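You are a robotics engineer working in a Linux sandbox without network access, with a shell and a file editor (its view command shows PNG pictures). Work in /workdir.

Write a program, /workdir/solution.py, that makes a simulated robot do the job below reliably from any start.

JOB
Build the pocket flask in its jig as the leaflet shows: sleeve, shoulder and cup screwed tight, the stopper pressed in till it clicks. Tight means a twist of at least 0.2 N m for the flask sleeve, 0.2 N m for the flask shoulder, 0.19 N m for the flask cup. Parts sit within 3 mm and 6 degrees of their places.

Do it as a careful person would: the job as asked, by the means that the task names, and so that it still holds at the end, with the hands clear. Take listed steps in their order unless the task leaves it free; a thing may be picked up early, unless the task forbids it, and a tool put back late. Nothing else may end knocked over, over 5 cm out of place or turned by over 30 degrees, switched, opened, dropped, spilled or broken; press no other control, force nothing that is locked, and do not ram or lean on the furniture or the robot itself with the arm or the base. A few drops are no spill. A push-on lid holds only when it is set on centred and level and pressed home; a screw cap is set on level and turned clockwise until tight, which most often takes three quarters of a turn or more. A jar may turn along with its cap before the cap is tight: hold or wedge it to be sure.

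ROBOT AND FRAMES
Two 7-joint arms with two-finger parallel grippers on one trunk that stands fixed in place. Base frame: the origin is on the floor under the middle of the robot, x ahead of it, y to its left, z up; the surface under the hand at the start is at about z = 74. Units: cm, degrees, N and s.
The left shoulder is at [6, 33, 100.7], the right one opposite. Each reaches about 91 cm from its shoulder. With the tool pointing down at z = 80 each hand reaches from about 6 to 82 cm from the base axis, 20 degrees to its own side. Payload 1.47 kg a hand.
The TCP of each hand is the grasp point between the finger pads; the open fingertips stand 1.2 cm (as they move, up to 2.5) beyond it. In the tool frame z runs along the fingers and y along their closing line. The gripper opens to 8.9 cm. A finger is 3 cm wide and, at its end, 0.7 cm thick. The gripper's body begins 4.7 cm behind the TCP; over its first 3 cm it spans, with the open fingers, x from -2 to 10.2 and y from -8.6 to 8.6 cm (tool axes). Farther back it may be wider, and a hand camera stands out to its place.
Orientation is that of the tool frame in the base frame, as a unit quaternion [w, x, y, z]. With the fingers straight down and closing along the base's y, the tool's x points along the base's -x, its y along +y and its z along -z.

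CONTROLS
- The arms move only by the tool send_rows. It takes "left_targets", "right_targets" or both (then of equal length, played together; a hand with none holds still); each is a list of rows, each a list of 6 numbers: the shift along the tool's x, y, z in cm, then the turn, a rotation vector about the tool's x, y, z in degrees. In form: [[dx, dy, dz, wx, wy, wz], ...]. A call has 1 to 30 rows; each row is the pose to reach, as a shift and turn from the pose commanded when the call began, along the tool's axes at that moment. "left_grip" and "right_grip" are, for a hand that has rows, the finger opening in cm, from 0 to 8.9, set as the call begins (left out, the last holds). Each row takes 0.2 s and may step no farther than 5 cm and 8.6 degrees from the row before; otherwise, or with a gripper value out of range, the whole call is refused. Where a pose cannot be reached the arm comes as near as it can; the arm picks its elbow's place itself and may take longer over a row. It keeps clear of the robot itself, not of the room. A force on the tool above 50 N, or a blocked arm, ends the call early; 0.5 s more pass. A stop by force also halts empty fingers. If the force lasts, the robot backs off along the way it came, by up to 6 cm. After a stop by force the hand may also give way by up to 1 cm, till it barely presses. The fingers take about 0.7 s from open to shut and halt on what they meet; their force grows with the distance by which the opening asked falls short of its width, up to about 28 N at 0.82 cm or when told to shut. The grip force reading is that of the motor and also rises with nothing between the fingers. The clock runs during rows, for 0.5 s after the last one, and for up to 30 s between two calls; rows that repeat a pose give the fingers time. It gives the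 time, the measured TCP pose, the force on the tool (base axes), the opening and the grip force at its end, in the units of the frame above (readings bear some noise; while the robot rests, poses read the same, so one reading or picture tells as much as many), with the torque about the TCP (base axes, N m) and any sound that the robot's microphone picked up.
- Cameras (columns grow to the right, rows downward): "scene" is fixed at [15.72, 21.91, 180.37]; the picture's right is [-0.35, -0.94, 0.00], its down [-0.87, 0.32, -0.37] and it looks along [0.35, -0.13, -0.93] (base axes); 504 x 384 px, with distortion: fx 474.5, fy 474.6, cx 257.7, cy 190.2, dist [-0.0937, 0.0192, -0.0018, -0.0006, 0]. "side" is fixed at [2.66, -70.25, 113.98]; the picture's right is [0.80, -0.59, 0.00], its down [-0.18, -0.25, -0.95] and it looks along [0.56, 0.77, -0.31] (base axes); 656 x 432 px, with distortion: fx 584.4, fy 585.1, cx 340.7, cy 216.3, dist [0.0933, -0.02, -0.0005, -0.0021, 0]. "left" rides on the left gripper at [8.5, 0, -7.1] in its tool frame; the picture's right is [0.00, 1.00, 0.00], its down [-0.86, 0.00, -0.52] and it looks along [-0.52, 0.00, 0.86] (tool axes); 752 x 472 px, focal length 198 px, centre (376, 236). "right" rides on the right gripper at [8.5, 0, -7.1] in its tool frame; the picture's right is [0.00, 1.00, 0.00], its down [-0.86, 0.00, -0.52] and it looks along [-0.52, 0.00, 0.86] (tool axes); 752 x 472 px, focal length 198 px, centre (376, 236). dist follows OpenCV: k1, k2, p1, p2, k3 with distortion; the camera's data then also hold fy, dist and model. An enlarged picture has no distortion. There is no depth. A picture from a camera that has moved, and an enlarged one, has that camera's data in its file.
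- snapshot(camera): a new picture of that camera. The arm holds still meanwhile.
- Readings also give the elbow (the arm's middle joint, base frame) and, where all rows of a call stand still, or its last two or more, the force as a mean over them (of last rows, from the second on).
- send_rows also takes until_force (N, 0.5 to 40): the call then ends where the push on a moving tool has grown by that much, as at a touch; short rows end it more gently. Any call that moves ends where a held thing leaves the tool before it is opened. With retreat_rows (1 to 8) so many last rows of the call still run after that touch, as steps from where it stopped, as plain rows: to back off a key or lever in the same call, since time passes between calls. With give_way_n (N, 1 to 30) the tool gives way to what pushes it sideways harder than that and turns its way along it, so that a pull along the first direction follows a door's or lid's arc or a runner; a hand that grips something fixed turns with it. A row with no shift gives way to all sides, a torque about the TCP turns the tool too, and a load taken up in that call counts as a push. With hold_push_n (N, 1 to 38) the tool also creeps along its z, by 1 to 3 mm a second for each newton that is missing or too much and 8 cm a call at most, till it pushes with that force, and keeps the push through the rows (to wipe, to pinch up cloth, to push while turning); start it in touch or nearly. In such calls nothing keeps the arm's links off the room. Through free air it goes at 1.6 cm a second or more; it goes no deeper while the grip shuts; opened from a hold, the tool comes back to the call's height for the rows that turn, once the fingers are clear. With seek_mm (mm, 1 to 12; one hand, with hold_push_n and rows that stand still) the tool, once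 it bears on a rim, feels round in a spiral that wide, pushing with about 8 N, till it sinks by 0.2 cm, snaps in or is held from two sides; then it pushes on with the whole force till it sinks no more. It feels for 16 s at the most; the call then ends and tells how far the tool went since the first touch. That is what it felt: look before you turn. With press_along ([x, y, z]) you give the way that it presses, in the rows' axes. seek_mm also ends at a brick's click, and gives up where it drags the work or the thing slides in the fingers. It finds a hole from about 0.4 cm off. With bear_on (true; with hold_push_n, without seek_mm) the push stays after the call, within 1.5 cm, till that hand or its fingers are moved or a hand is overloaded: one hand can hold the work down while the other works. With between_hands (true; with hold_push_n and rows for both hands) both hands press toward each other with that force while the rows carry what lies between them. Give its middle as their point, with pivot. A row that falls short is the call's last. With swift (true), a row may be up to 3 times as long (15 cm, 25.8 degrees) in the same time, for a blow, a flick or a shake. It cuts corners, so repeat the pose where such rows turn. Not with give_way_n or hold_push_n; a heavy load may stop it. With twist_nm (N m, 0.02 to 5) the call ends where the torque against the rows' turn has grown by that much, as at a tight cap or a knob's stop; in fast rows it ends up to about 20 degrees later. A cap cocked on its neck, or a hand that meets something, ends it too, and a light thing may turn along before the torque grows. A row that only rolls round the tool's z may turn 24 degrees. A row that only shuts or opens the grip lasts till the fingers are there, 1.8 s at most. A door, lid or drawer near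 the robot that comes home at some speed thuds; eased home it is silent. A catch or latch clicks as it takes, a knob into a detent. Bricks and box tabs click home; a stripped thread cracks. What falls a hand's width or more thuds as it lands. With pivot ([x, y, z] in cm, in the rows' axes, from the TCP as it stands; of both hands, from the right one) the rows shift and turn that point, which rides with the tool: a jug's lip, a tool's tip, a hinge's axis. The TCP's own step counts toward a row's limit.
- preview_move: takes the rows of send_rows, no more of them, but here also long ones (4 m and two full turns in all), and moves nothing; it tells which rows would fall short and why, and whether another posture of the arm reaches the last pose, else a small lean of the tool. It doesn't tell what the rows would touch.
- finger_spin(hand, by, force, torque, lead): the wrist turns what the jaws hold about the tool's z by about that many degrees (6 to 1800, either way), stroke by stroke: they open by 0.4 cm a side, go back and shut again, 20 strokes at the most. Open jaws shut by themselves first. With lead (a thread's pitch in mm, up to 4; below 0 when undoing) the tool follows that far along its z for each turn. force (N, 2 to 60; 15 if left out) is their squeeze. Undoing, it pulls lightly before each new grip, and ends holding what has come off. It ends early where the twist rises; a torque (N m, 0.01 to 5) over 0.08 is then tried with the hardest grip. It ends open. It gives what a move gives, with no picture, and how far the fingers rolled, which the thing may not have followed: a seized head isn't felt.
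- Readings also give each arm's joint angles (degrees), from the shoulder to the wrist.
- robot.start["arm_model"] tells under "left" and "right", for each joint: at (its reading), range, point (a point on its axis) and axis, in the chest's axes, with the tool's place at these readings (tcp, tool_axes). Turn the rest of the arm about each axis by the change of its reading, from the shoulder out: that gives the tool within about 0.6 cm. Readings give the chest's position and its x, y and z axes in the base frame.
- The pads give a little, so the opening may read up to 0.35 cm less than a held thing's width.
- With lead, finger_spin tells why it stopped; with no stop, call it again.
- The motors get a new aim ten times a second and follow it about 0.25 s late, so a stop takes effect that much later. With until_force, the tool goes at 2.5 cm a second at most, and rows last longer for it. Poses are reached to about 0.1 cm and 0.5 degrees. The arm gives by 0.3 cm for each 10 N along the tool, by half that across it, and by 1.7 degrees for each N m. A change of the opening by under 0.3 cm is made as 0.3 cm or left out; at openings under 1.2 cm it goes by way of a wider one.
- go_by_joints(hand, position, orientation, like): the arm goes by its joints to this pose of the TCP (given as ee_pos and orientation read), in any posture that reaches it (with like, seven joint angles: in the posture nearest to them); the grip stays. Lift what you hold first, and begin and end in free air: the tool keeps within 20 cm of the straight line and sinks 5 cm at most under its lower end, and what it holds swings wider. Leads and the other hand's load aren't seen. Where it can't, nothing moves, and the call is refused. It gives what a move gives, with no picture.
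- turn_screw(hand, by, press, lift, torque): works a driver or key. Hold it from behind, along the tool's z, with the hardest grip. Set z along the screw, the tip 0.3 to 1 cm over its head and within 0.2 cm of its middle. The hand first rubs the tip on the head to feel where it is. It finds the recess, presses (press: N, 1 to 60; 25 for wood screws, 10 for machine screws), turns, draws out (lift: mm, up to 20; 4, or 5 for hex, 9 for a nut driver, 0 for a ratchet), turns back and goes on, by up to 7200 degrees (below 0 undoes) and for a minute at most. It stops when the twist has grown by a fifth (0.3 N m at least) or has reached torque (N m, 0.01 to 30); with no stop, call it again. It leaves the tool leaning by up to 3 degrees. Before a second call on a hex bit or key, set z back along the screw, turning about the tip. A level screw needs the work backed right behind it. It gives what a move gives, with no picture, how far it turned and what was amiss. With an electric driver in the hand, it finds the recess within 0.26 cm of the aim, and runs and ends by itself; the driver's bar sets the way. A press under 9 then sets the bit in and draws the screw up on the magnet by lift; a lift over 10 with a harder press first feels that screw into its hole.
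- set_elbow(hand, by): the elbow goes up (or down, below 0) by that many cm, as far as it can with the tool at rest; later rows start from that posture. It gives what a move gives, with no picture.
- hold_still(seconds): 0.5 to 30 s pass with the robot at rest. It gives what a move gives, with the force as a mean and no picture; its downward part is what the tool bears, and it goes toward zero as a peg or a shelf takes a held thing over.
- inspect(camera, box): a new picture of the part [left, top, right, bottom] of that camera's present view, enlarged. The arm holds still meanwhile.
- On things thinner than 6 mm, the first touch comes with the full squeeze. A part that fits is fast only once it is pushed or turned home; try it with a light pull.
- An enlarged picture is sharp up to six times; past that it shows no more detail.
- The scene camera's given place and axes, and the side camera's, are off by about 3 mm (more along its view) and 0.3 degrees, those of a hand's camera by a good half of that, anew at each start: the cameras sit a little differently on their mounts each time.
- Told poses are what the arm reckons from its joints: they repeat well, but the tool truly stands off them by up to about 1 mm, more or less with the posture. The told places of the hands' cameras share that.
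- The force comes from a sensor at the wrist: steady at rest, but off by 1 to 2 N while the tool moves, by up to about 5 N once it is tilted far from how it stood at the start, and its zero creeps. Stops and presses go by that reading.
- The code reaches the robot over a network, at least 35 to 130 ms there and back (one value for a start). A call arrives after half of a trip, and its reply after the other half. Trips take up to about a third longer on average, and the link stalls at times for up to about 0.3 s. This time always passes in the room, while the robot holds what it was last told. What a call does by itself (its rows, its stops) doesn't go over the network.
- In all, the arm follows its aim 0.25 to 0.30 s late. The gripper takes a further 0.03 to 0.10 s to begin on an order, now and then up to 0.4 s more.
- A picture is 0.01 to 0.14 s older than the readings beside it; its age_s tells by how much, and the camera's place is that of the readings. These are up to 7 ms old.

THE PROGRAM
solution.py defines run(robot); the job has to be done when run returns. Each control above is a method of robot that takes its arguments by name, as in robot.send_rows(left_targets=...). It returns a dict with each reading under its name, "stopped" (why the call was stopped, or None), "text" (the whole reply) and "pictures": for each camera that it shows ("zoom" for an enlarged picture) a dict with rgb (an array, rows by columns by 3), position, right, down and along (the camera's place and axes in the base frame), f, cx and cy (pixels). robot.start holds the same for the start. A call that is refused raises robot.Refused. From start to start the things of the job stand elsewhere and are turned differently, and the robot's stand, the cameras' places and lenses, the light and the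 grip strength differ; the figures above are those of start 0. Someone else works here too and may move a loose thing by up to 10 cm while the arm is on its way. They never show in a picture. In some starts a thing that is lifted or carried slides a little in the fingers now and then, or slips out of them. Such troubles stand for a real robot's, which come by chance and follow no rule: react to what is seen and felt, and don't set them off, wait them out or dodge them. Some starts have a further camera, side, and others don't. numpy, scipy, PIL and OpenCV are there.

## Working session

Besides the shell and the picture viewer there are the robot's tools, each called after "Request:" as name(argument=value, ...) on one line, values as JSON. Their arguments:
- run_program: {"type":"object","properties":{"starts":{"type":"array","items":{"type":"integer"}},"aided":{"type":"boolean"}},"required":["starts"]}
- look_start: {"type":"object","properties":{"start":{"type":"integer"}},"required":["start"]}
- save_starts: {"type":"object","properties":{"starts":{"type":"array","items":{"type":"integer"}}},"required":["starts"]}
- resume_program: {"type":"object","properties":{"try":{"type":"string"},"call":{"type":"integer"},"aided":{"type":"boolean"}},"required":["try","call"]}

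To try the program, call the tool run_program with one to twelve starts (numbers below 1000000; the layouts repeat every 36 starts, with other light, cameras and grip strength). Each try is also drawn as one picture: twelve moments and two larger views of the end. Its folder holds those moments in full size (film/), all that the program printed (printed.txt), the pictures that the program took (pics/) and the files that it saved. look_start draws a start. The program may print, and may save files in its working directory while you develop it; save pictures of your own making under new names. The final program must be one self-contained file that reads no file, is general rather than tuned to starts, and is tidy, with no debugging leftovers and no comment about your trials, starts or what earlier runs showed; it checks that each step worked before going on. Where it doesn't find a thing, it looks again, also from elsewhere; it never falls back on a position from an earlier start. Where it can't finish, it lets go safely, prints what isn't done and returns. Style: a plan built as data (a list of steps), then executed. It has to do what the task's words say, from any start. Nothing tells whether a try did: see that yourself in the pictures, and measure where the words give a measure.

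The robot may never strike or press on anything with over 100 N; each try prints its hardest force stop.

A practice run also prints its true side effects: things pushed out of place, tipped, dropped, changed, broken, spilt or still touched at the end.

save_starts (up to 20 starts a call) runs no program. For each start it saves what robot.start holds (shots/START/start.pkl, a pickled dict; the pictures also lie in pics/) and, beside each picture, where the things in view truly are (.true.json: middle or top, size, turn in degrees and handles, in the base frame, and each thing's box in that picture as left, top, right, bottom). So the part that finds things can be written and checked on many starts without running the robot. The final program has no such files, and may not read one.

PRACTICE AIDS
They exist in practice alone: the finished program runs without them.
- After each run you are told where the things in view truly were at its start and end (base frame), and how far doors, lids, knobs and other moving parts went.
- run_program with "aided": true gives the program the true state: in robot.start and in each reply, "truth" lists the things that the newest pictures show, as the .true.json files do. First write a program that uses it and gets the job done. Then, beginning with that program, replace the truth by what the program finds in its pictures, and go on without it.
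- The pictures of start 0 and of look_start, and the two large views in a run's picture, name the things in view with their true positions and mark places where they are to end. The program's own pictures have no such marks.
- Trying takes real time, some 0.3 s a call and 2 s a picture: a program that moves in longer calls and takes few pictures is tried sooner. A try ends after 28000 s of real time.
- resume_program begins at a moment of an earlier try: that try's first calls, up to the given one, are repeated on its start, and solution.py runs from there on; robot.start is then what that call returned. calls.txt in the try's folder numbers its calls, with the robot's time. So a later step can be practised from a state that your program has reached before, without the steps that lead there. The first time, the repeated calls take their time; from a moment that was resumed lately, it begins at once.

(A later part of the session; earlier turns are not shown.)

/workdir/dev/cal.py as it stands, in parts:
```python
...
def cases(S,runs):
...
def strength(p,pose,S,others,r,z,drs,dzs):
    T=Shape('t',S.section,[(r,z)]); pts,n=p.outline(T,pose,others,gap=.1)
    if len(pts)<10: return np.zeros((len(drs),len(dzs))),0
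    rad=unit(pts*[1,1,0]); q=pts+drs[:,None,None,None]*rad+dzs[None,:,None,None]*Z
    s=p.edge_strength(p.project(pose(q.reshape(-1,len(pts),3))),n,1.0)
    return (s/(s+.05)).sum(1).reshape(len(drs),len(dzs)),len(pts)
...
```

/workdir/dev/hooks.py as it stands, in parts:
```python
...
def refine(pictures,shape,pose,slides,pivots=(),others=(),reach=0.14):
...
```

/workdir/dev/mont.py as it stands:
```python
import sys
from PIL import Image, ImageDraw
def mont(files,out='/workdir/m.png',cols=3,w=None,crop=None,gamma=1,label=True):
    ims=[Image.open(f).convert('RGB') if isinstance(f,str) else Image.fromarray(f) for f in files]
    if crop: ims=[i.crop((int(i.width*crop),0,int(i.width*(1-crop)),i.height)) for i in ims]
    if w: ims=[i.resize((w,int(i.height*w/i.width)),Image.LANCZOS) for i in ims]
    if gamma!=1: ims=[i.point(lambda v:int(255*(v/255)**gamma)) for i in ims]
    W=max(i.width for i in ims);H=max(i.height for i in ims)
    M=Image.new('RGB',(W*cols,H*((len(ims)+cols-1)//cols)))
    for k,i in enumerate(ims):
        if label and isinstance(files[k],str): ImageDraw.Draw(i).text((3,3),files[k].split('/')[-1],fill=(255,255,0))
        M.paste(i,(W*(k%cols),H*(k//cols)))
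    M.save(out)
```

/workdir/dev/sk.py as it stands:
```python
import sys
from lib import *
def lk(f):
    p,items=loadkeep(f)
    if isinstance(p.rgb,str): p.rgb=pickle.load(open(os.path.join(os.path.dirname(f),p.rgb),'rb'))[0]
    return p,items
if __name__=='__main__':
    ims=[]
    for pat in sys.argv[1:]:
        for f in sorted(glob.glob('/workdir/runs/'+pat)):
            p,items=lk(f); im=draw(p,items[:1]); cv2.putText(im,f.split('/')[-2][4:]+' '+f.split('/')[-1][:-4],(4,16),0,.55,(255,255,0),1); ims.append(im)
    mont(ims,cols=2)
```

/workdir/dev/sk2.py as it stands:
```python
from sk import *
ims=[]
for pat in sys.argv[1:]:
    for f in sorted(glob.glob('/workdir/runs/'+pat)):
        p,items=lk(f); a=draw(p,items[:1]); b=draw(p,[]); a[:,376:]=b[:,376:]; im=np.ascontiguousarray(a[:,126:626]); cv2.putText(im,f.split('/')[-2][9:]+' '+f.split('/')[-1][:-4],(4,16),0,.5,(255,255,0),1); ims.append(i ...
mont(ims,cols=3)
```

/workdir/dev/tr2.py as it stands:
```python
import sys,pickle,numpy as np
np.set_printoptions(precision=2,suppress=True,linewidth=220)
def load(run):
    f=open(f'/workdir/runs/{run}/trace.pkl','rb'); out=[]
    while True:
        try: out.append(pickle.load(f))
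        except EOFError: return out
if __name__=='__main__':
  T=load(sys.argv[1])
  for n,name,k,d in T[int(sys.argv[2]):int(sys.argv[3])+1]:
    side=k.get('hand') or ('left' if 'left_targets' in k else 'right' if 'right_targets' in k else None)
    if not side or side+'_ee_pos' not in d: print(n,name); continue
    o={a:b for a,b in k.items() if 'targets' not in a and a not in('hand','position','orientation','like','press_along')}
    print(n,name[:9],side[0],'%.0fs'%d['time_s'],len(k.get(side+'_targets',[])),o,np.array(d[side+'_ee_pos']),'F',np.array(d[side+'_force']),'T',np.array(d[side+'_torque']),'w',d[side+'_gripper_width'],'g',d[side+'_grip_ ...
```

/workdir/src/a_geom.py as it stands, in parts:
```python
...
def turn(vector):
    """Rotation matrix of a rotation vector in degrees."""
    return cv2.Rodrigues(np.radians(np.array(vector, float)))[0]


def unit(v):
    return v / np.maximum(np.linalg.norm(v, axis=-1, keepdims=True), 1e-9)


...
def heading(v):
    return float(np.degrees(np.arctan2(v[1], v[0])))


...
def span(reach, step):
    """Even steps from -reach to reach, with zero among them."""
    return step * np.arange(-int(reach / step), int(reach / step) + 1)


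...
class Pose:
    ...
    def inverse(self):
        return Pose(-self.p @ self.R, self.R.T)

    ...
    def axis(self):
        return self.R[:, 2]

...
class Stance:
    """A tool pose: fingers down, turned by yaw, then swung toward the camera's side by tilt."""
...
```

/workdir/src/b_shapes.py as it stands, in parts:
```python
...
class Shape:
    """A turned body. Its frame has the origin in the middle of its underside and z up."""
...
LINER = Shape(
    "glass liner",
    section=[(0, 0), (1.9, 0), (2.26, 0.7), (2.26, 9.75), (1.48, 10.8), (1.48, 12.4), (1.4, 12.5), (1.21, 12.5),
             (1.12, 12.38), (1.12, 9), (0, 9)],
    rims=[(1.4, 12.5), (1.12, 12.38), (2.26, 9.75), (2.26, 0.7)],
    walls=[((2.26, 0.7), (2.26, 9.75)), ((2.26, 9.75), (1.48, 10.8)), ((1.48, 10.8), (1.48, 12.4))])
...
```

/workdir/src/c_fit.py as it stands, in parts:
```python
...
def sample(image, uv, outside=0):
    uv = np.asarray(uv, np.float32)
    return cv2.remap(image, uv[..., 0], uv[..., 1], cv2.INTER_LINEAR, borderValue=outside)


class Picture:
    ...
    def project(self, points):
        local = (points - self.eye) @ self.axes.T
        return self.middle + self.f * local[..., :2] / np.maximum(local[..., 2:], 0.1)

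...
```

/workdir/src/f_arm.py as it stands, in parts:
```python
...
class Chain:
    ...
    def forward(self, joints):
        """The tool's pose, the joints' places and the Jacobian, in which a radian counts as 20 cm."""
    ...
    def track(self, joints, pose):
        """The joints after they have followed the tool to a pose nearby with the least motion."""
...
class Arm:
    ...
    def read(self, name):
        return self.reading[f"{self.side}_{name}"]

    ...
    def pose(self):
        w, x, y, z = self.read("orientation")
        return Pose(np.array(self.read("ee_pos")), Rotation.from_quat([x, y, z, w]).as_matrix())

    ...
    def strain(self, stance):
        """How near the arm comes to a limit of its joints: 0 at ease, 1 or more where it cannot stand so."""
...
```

View /workdir/m.png

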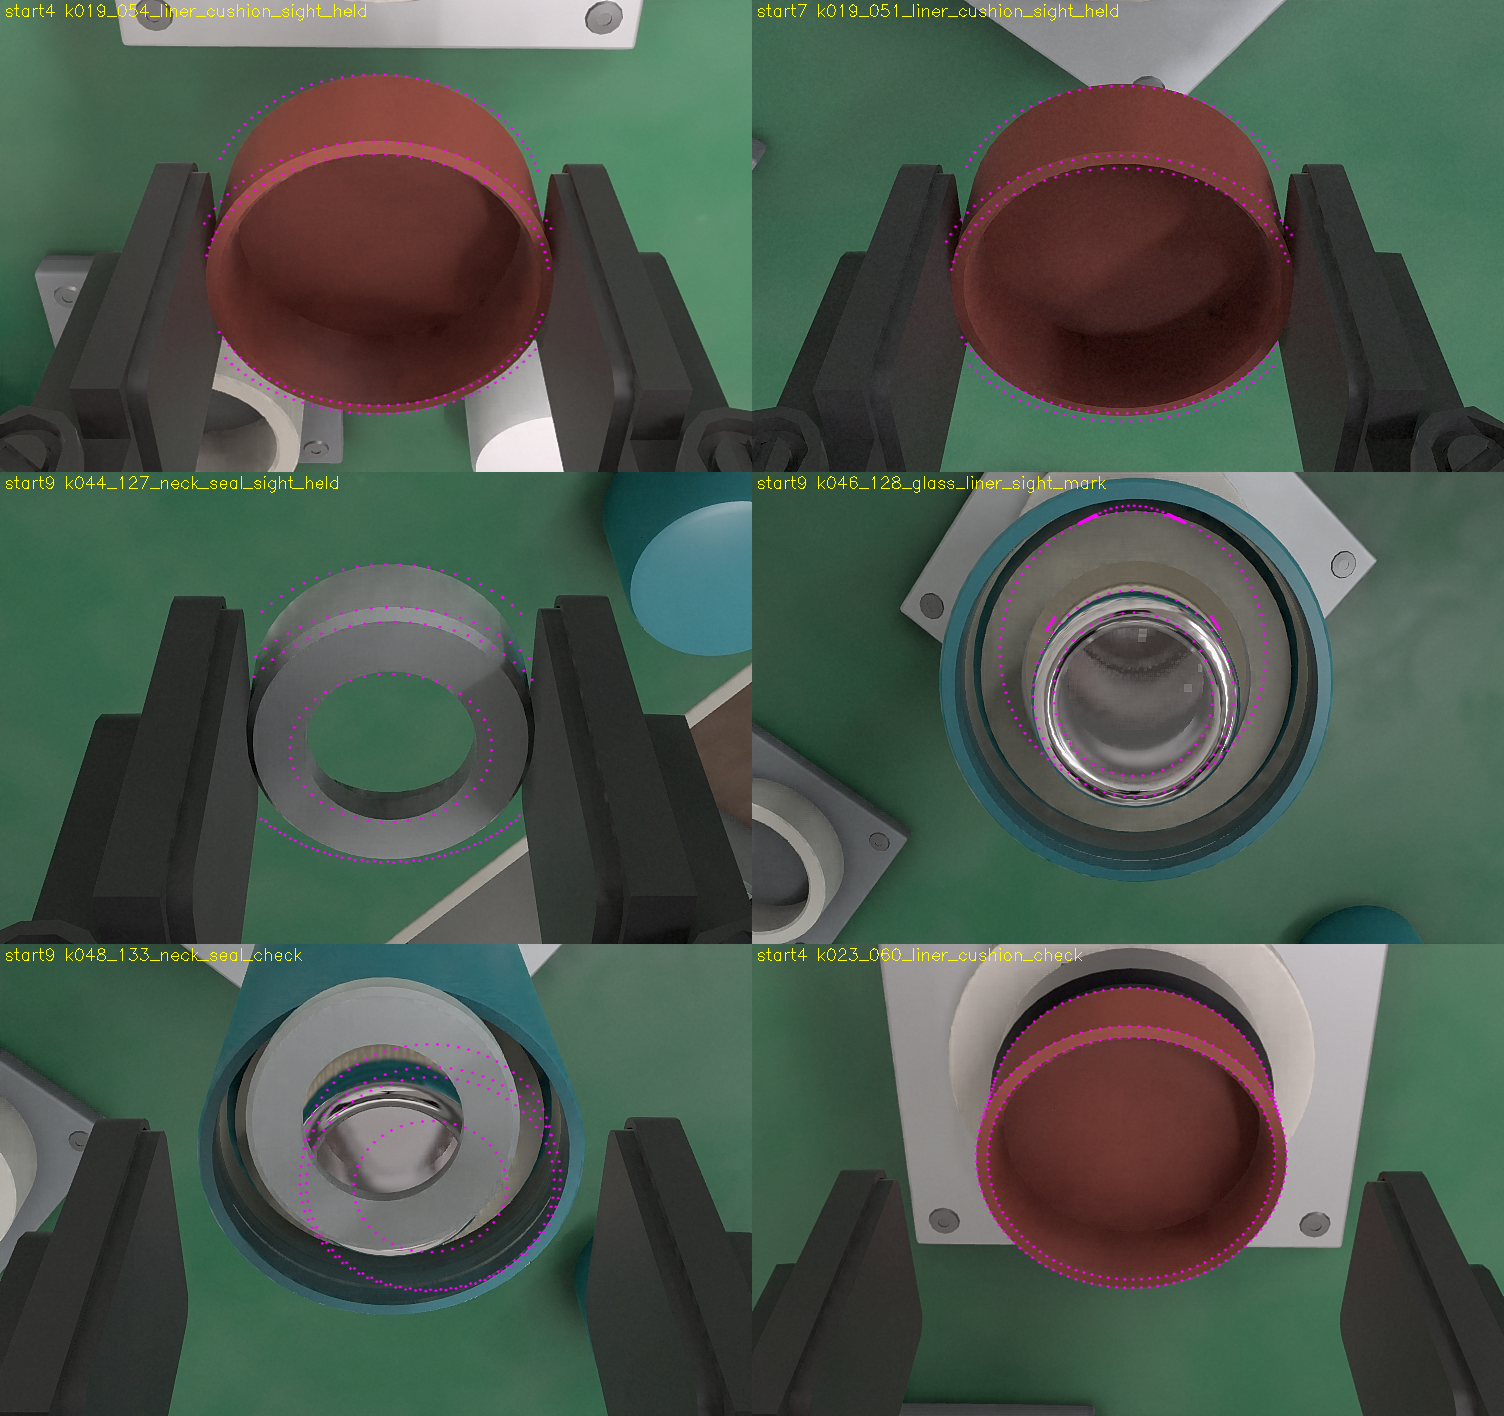

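```bash
cd /workdir/dev; python3 - <<'EOF'
from tr2 import *
from lib import *
T=load('014_start4')
class R: start=T[0][3]
a=Arm(R,'left'); a.outermost=39.5
a.reading=T[105][3]; a.aim=a.pose; print(a.stance)
j=np.array(a.read('joint angles'))
for r in T[106][2]['left_targets'][::2]:
    p=a.aim@Pose(np.array(r[:3]),turn(r[3:])); j=a.chain.track(j,p)
    yaw = heading(p.R[:, 1]) - 90; tilt = np.degrees(np.arctan2(p.R[2, 0], -p.R[2, 2]))
    print(p.p.round(1),round(yaw),round(tilt),j.round(0),a.chain.forward(j)[1][3].round(0),round(a.strain(Stance(p.p,yaw,tilt)),2))
print(a.chain.range)
for run in('012_start3','012_start13'):
  for n,name,k,d in load(run):
    for s in('left','right'):
        if k.get(s+'_grip',9)<2.8 and k.get(s+'_grip',9)>2.7: print(run,n,d[s+'_ee_pos'])
EOF
```

```text
Stance(p=array([59.1 , 26.31, 87.83]), yaw=289.93917544325825, tilt=np.float64(84.89397918162341))
[59.1 26.3 90.9] -70 85 [ 37.  73. -21.  43. -43. 125. 124.] [ 31.  17. 104.] 0.87
[59.  26.4 93.9] -77 82 [ 41.  59. -19.  63. -46. 115. 127.] [ 28.  16. 112.] 0.05
[58.9 26.7 93.9] -91 77 [ 44.  43. -17.  86. -53.  99. 131.] [ 24.  18. 119.] 0.16
[58.8 27.  93.9] -105 72 [ 45.  29. -16. 104. -61.  84. 133.] [ 20.  21. 124.] 0.29
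[58.8 27.3 93.9] -119 67 [ 44.  18. -16. 119. -71.  70. 132.] [ 17.  25. 127.] 0.72
[58.7 27.5 93.9] -134 62 [ 41.   8. -17. 129. -81.  55. 129.] [ 14.  28. 129.] 1.08
[58.6 27.8 93.9] -148 57 [ 37.   1. -21. 135. -92.  39. 124.] [ 11.  31. 130.] 1.42
[58.5 28.1 93.9] -162 52 [  32.   -2.  -25.  137. -102.   21.  118.] [ 10.  33. 130.] 1.88
[58.4 28.3 93.9] -176 47 [  28.   -1.  -30.  133. -107.    2.  109.] [ 11.  33. 130.] 3.69
[58.3 28.6 93.9] -190 42 [  31.    7.  -40.  124. -119.  -18.  109.] [ 14.  32. 129.] 3.11
[58.2 28.9 93.9] -204 37 [  25.   15.  -40.  115. -121.  -36.  100.] [ 18.  31. 128.] 1.34
[58.1 29.2 93.9] -218 32 [  20.   24.  -39.  103. -125.  -51.   94.] [ 22.  31. 126.] 0.37
[58.  29.4 93.9] -232 27 [  16.   32.  -38.   91. -129.  -63.   88.] [ 25.  31. 124.] 0
[57.9 29.7 93.9] -246 22 [  14.   39.  -36.   78. -133.  -72.   82.] [ 28.  31. 121.] 0
[57.8 29.8 93.9] -254 20 [  13.   42.  -36.   73. -136.  -76.   78.] [ 29.  31. 120.] 0
[[-175.  175.]
 [-116.  118.]
 [-175.  175.]
 [  -3.  181.]
 [-175.  175.]
 [ -95.  178.]
 [-175.  175.]]
012_start3 126 [36.9, -18.32, 77.03]
012_start13 129 [34.06, -12.01, 76.94]
```

```bash
cd /workdir/dev; cat > cal2.py <<'EOF'
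from cal import *
S=Shape("glass liner",[(0, 0), (1.9, 0), (2.26, 0.7), (2.26, 9.75), (1.48, 10.8), (1.48, 12.36), (1.33, 12.5), (1.27, 12.5),(1.12, 12.36), (1.12, 9), (0, 9)],[(1.48,12.36),(1.12,12.36),(2.26,9.75),(2.26,.7)])
C=cases(LINER,['013_*','014_*']); print(len(C))
import matplotlib; matplotlib.use('Agg'); import matplotlib.pyplot as plt
fig,ax=plt.subplots(1,3,figsize=(15,5))
for c in C: c[1]=refine([c[0]],S,c[1],[X,Y],others=c[2],reach=.08).pose
for a,(r,z,dr,dz) in zip(ax,[(1.48,12.36,.25,.4),(1.12,12.36,.25,.4),(2.26,9.75,.2,.6)]):
    drs=span(dr,.01); dzs=span(dz,.02); tot=sum(strength(c[0],c[1],S,c[2],r,z,drs,dzs)[0] for c in C)
    a.imshow(tot.T,origin='lower',extent=[r-dr,r+dr,z-dz,z+dz],aspect='auto')
plt.savefig('/workdir/m.png',dpi=70)
EOF
python3 cal2.py; python3 cal.py '014_start9' SHOULDER RING STOPPER BEAKER CUP
```

```text
14
SHOULDER 2
  match [0.76 0.81]
  match [0.9  0.87]
    (2.87, 1.6) -> [2.88, 1.52] 0.44
    (2.7, 1.8) -> [2.685, 1.86] 0.52
    (2.37, 3.3) -> [2.28, 3.41] 0.64
    (2.28, 3.4) -> [2.28, 3.41] 0.64
    (1.95, 3.9) -> [1.94, 3.9] 0.67
    (1.84, 4.0) -> [1.83, 4.0] 0.55
    (1.32, 4.0) -> [1.34, 4.0] 0.54
    (1.22, 3.9) -> [1.235, 3.9] 0.74
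RING 2
  match [1.   0.91]
  match [0.98 0.91]
    (2.87, 0.6) -> [2.87, 0.6] 0.75
    (2.4, 0.6) -> [2.395, 0.6] 0.84
STOPPER 2
  match [0.72 0.67]
  match [0.92 0.93]
    (1.6, 2.5) -> [1.595, 2.48] 0.76
    (1.5, 2.6) -> [1.47, 2.6] 0.49
    (1.6, 1.1) -> [1.6, 1.22] 0.83
BEAKER 2
  match [0.58 0.61]
  match [0.89 0.81]
    (2.12, 2.6) -> [2.11, 2.6] 0.7
    (2.25, 2.3) -> [2.21, 2.33] 0.35
    (2.25, 0) -> [2.21, 0.12] 0.9
CUP 2
  match [0.6  0.67]
  match [0.82 0.8 ]
    (2.62, 4.0) -> [2.615, 4.0] 0.55
    (2.77, 3.6) -> [2.725, 3.64] 0.28
    (2.77, 0) -> [2.73, 0.19] 0.71Traceback (most recent call last):
  File "/workdir/dev/cal2.py", line 4, in <module>
    import matplotlib; matplotlib.use('Agg'); import matplotlib.pyplot as plt
    ^^^^^^^^^^^^^^^^^
ModuleNotFoundError: No module named 'matplotlib'
```

View /workdir/m.png

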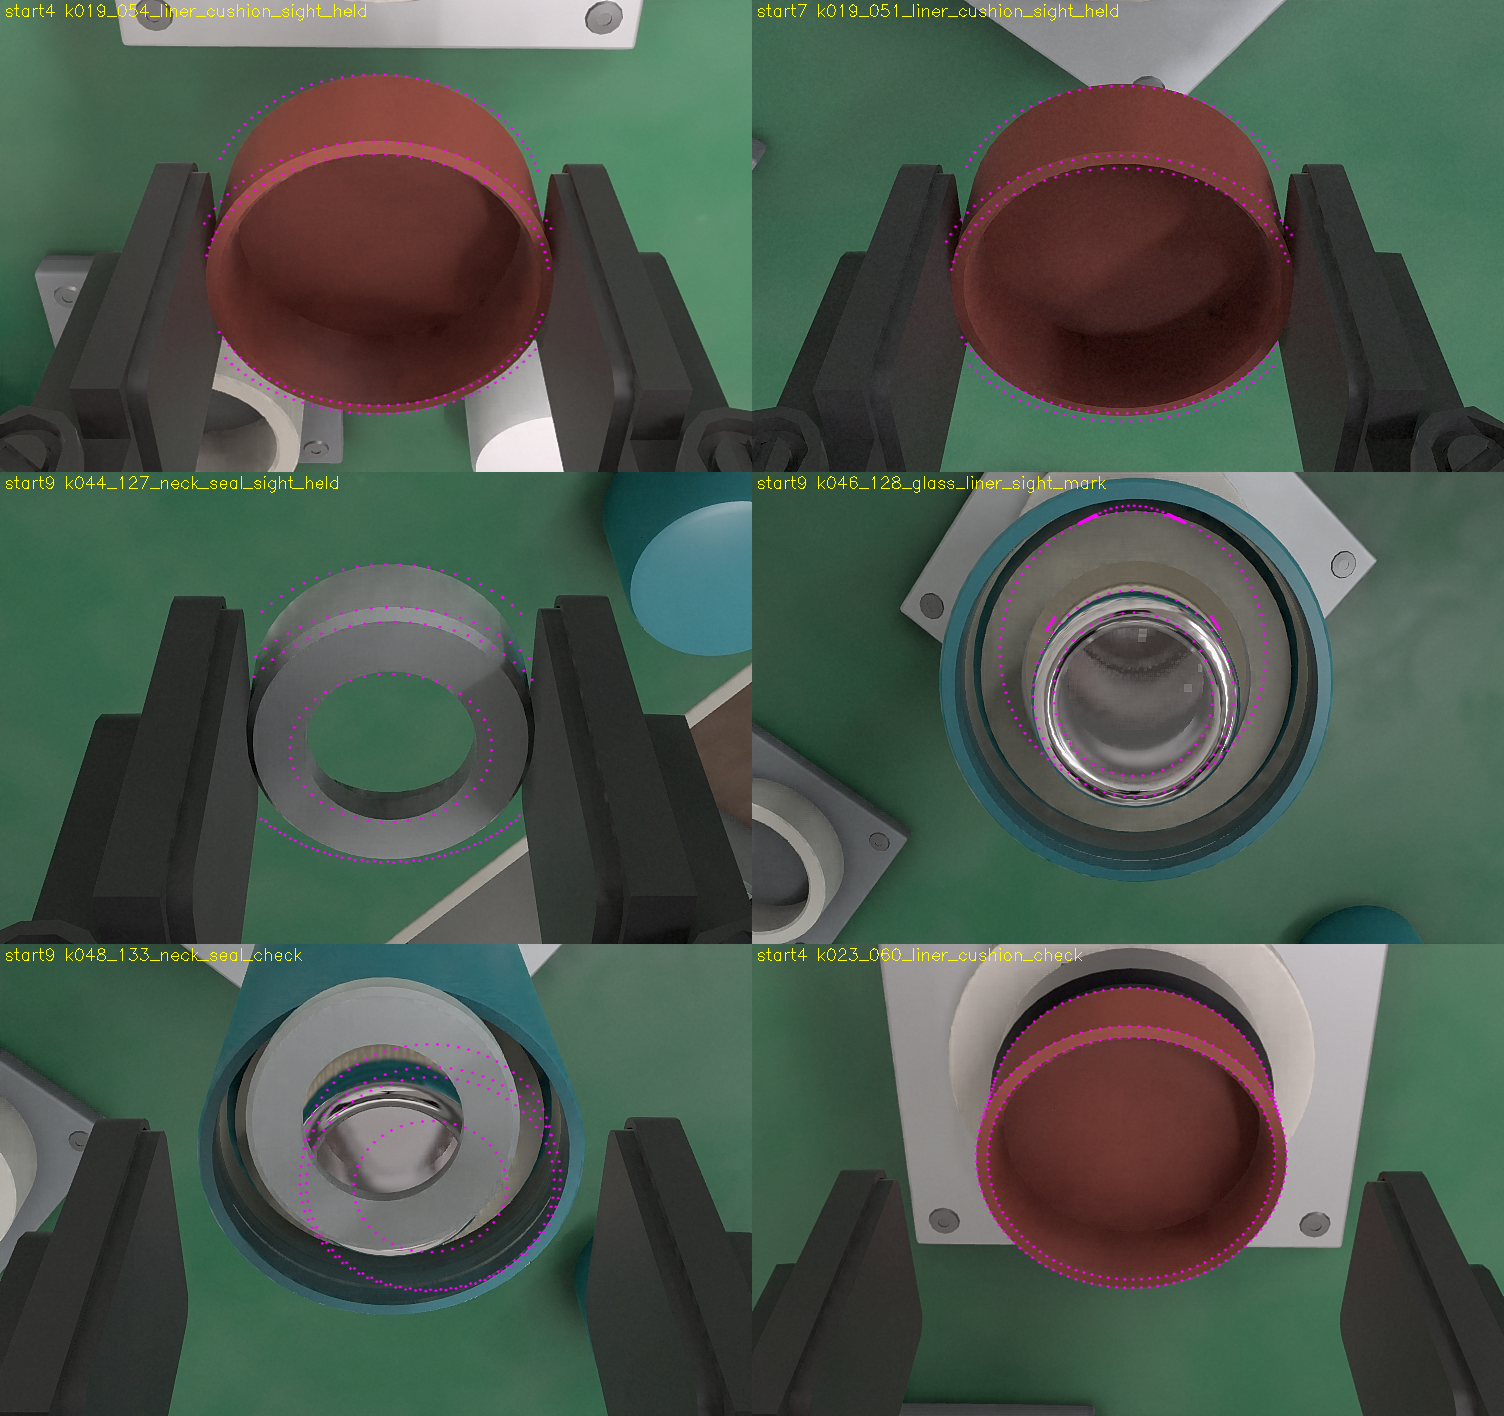

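```bash
cd /workdir/dev; cat > cal2.py <<'EOF'
from cal import *
S=Shape("glass liner",[(0, 0), (1.9, 0), (2.26, 0.7), (2.26, 9.75), (1.48, 10.8), (1.48, 12.36), (1.33, 12.5), (1.27, 12.5),(1.12, 12.36), (1.12, 9), (0, 9)],[(1.48,12.36),(1.12,12.36),(2.26,9.75),(2.26,.7)])
C=cases(LINER,['013_*','014_*']); print(len(C))
for c in C: c[1]=refine([c[0]],LINER,c[1],[X,Y],others=c[2],reach=.08).pose
for (r,z,dr,dz) in [(1.48,12.36,.2,.4),(1.12,12.36,.2,.4),(2.26,9.75,.2,.6)]:
    drs=span(dr,.01); dzs=span(dz,.02); R=[strength(c[0],c[1],S,c[2],r,z,drs,dzs) for c in C]; tot=sum(a for a,b in R)/sum(b for a,b in R)
    pk=np.argwhere(tot==ndimage.maximum_filter(tot,5)); pk=sorted(pk,key=lambda k:-tot[tuple(k)])[:4]
    print([(round(float(r+drs[i]),2),round(float(z+dzs[j]),2),round(float(tot[i,j]),2)) for i,j in pk])
EOF
python3 cal2.py; python3 sk2.py '014_start9/k*shoulder_sight_loose*' '014_start9/k*shoulder_sight_mark*' '014_start9/k*cup_sight_loose*' '014_start9/k*beaker_sight_loose*'
```

```text
14
[(1.48, 12.36, 0.62), (1.39, 12.5, 0.6), (1.28, 12.62, 0.5), (1.29, 12.38, 0.5)]
[(1.12, 12.36, 0.58), (1.32, 12.52, 0.54), (1.22, 12.22, 0.52), (1.17, 12.46, 0.5)]
[(2.26, 9.77, 0.42), (2.09, 9.15, 0.29)]
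```

View /workdir/m.png

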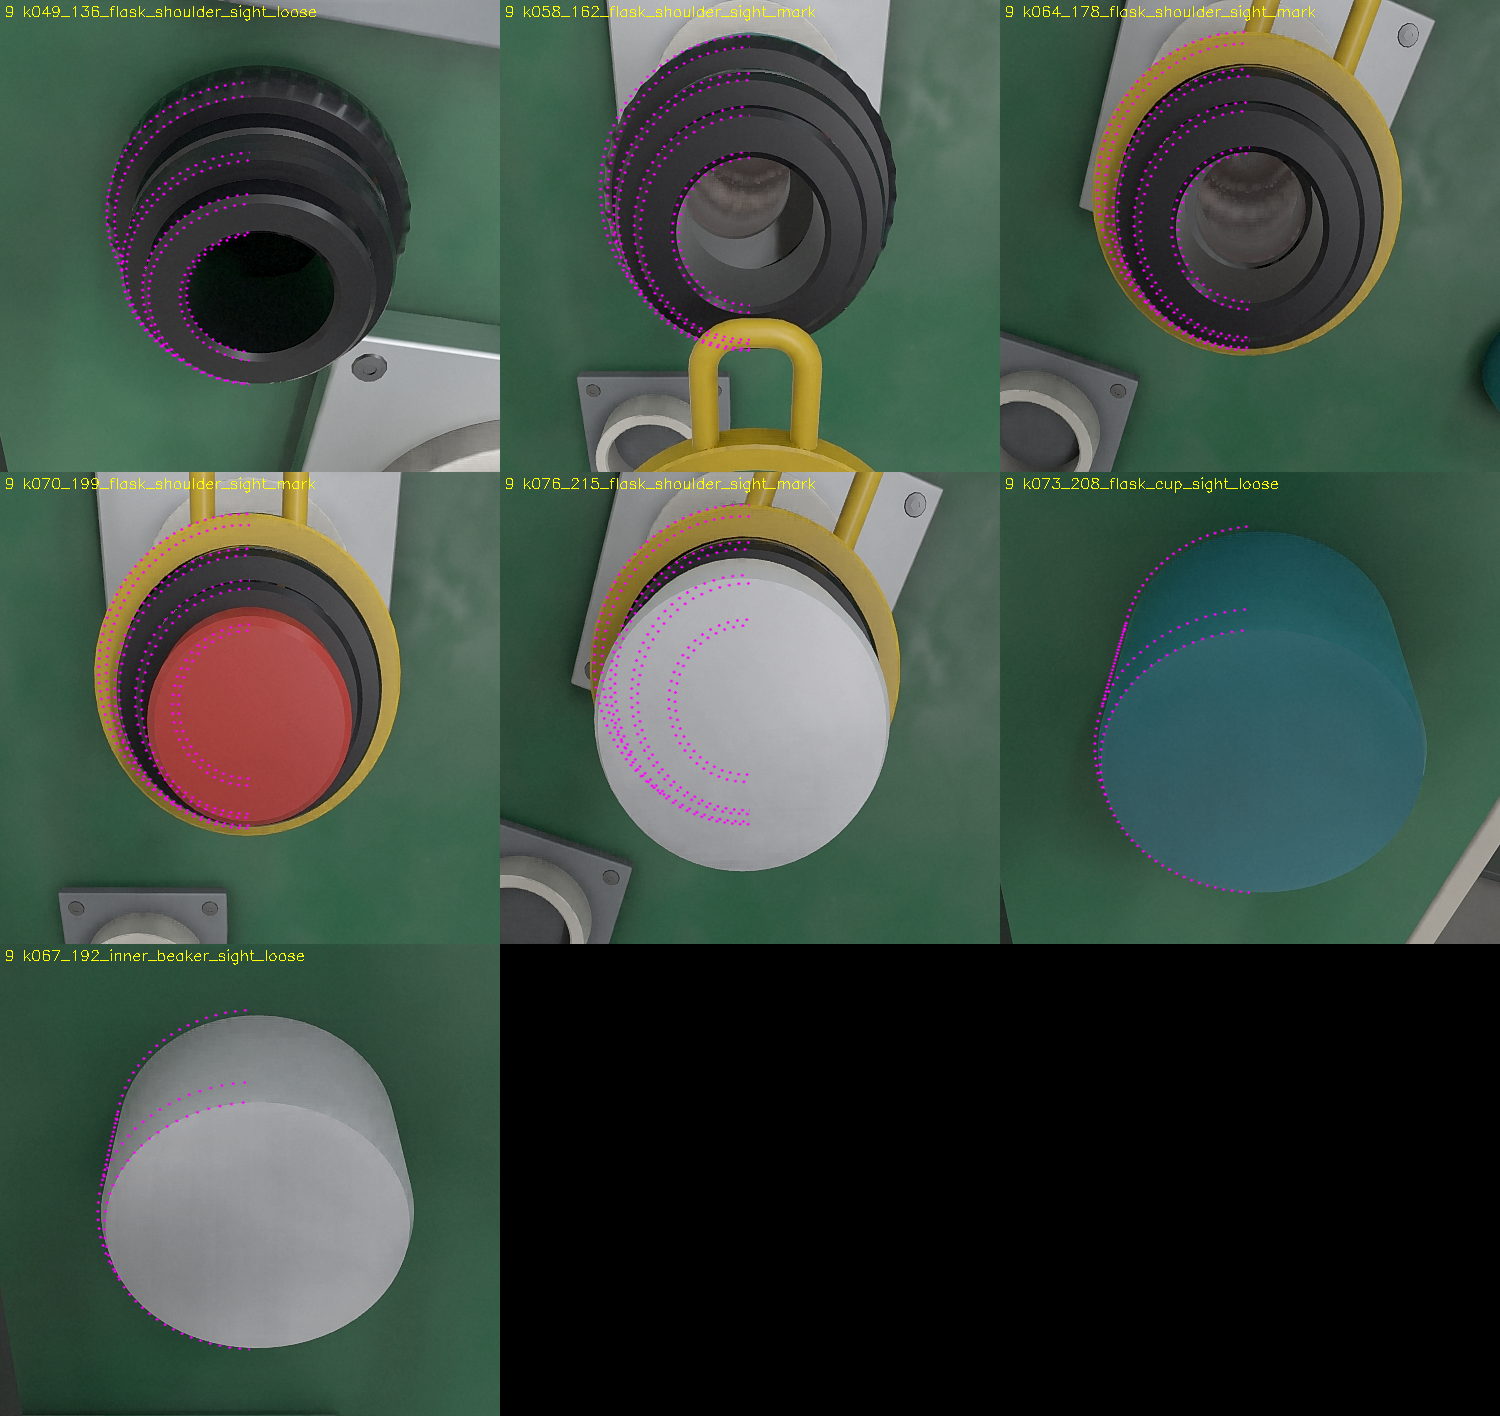

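```bash
cd /workdir/dev; cat > ends.py <<'EOF'
from sk import *
ims=[]
for f in sorted(glob.glob('/workdir/runs/01[34]*/k*sleeve_sight_loose.pkl')):
    p,items=lk(f); S,pose=items[0]
    e=pose.inverse(p.eye)
    top=e[2]>6.7
    if not(e[2]>13.4 or e[2]<0): print(f[-50:],'no end',e); continue
    z=13.4*top; g=span(3.3,.02); u,v=np.meshgrid(g,g)
    up=unit(np.r_[e[:2],0]); side=np.cross(Z,up)
    P=pose(u[...,None]*side-v[...,None]*up+z*Z)
    im=(255*(sample(p.rgb,p.project(P))/255.)**.6).astype(np.uint8); cv2.putText(im,('top ' if top else 'bottom ')+f.split('/')[-2][4:]+(' lying' if abs(pose.axis[2])<.5 else ''),(4,16),0,.5,(255,255,0),1); ims.append(im)
mont(ims,cols=4)
EOF
python3 ends.py
```

```text
s/014_start9/k036_090_flask_sleeve_sight_loose.pkl no end [-17.184   0.085   7.232]
```

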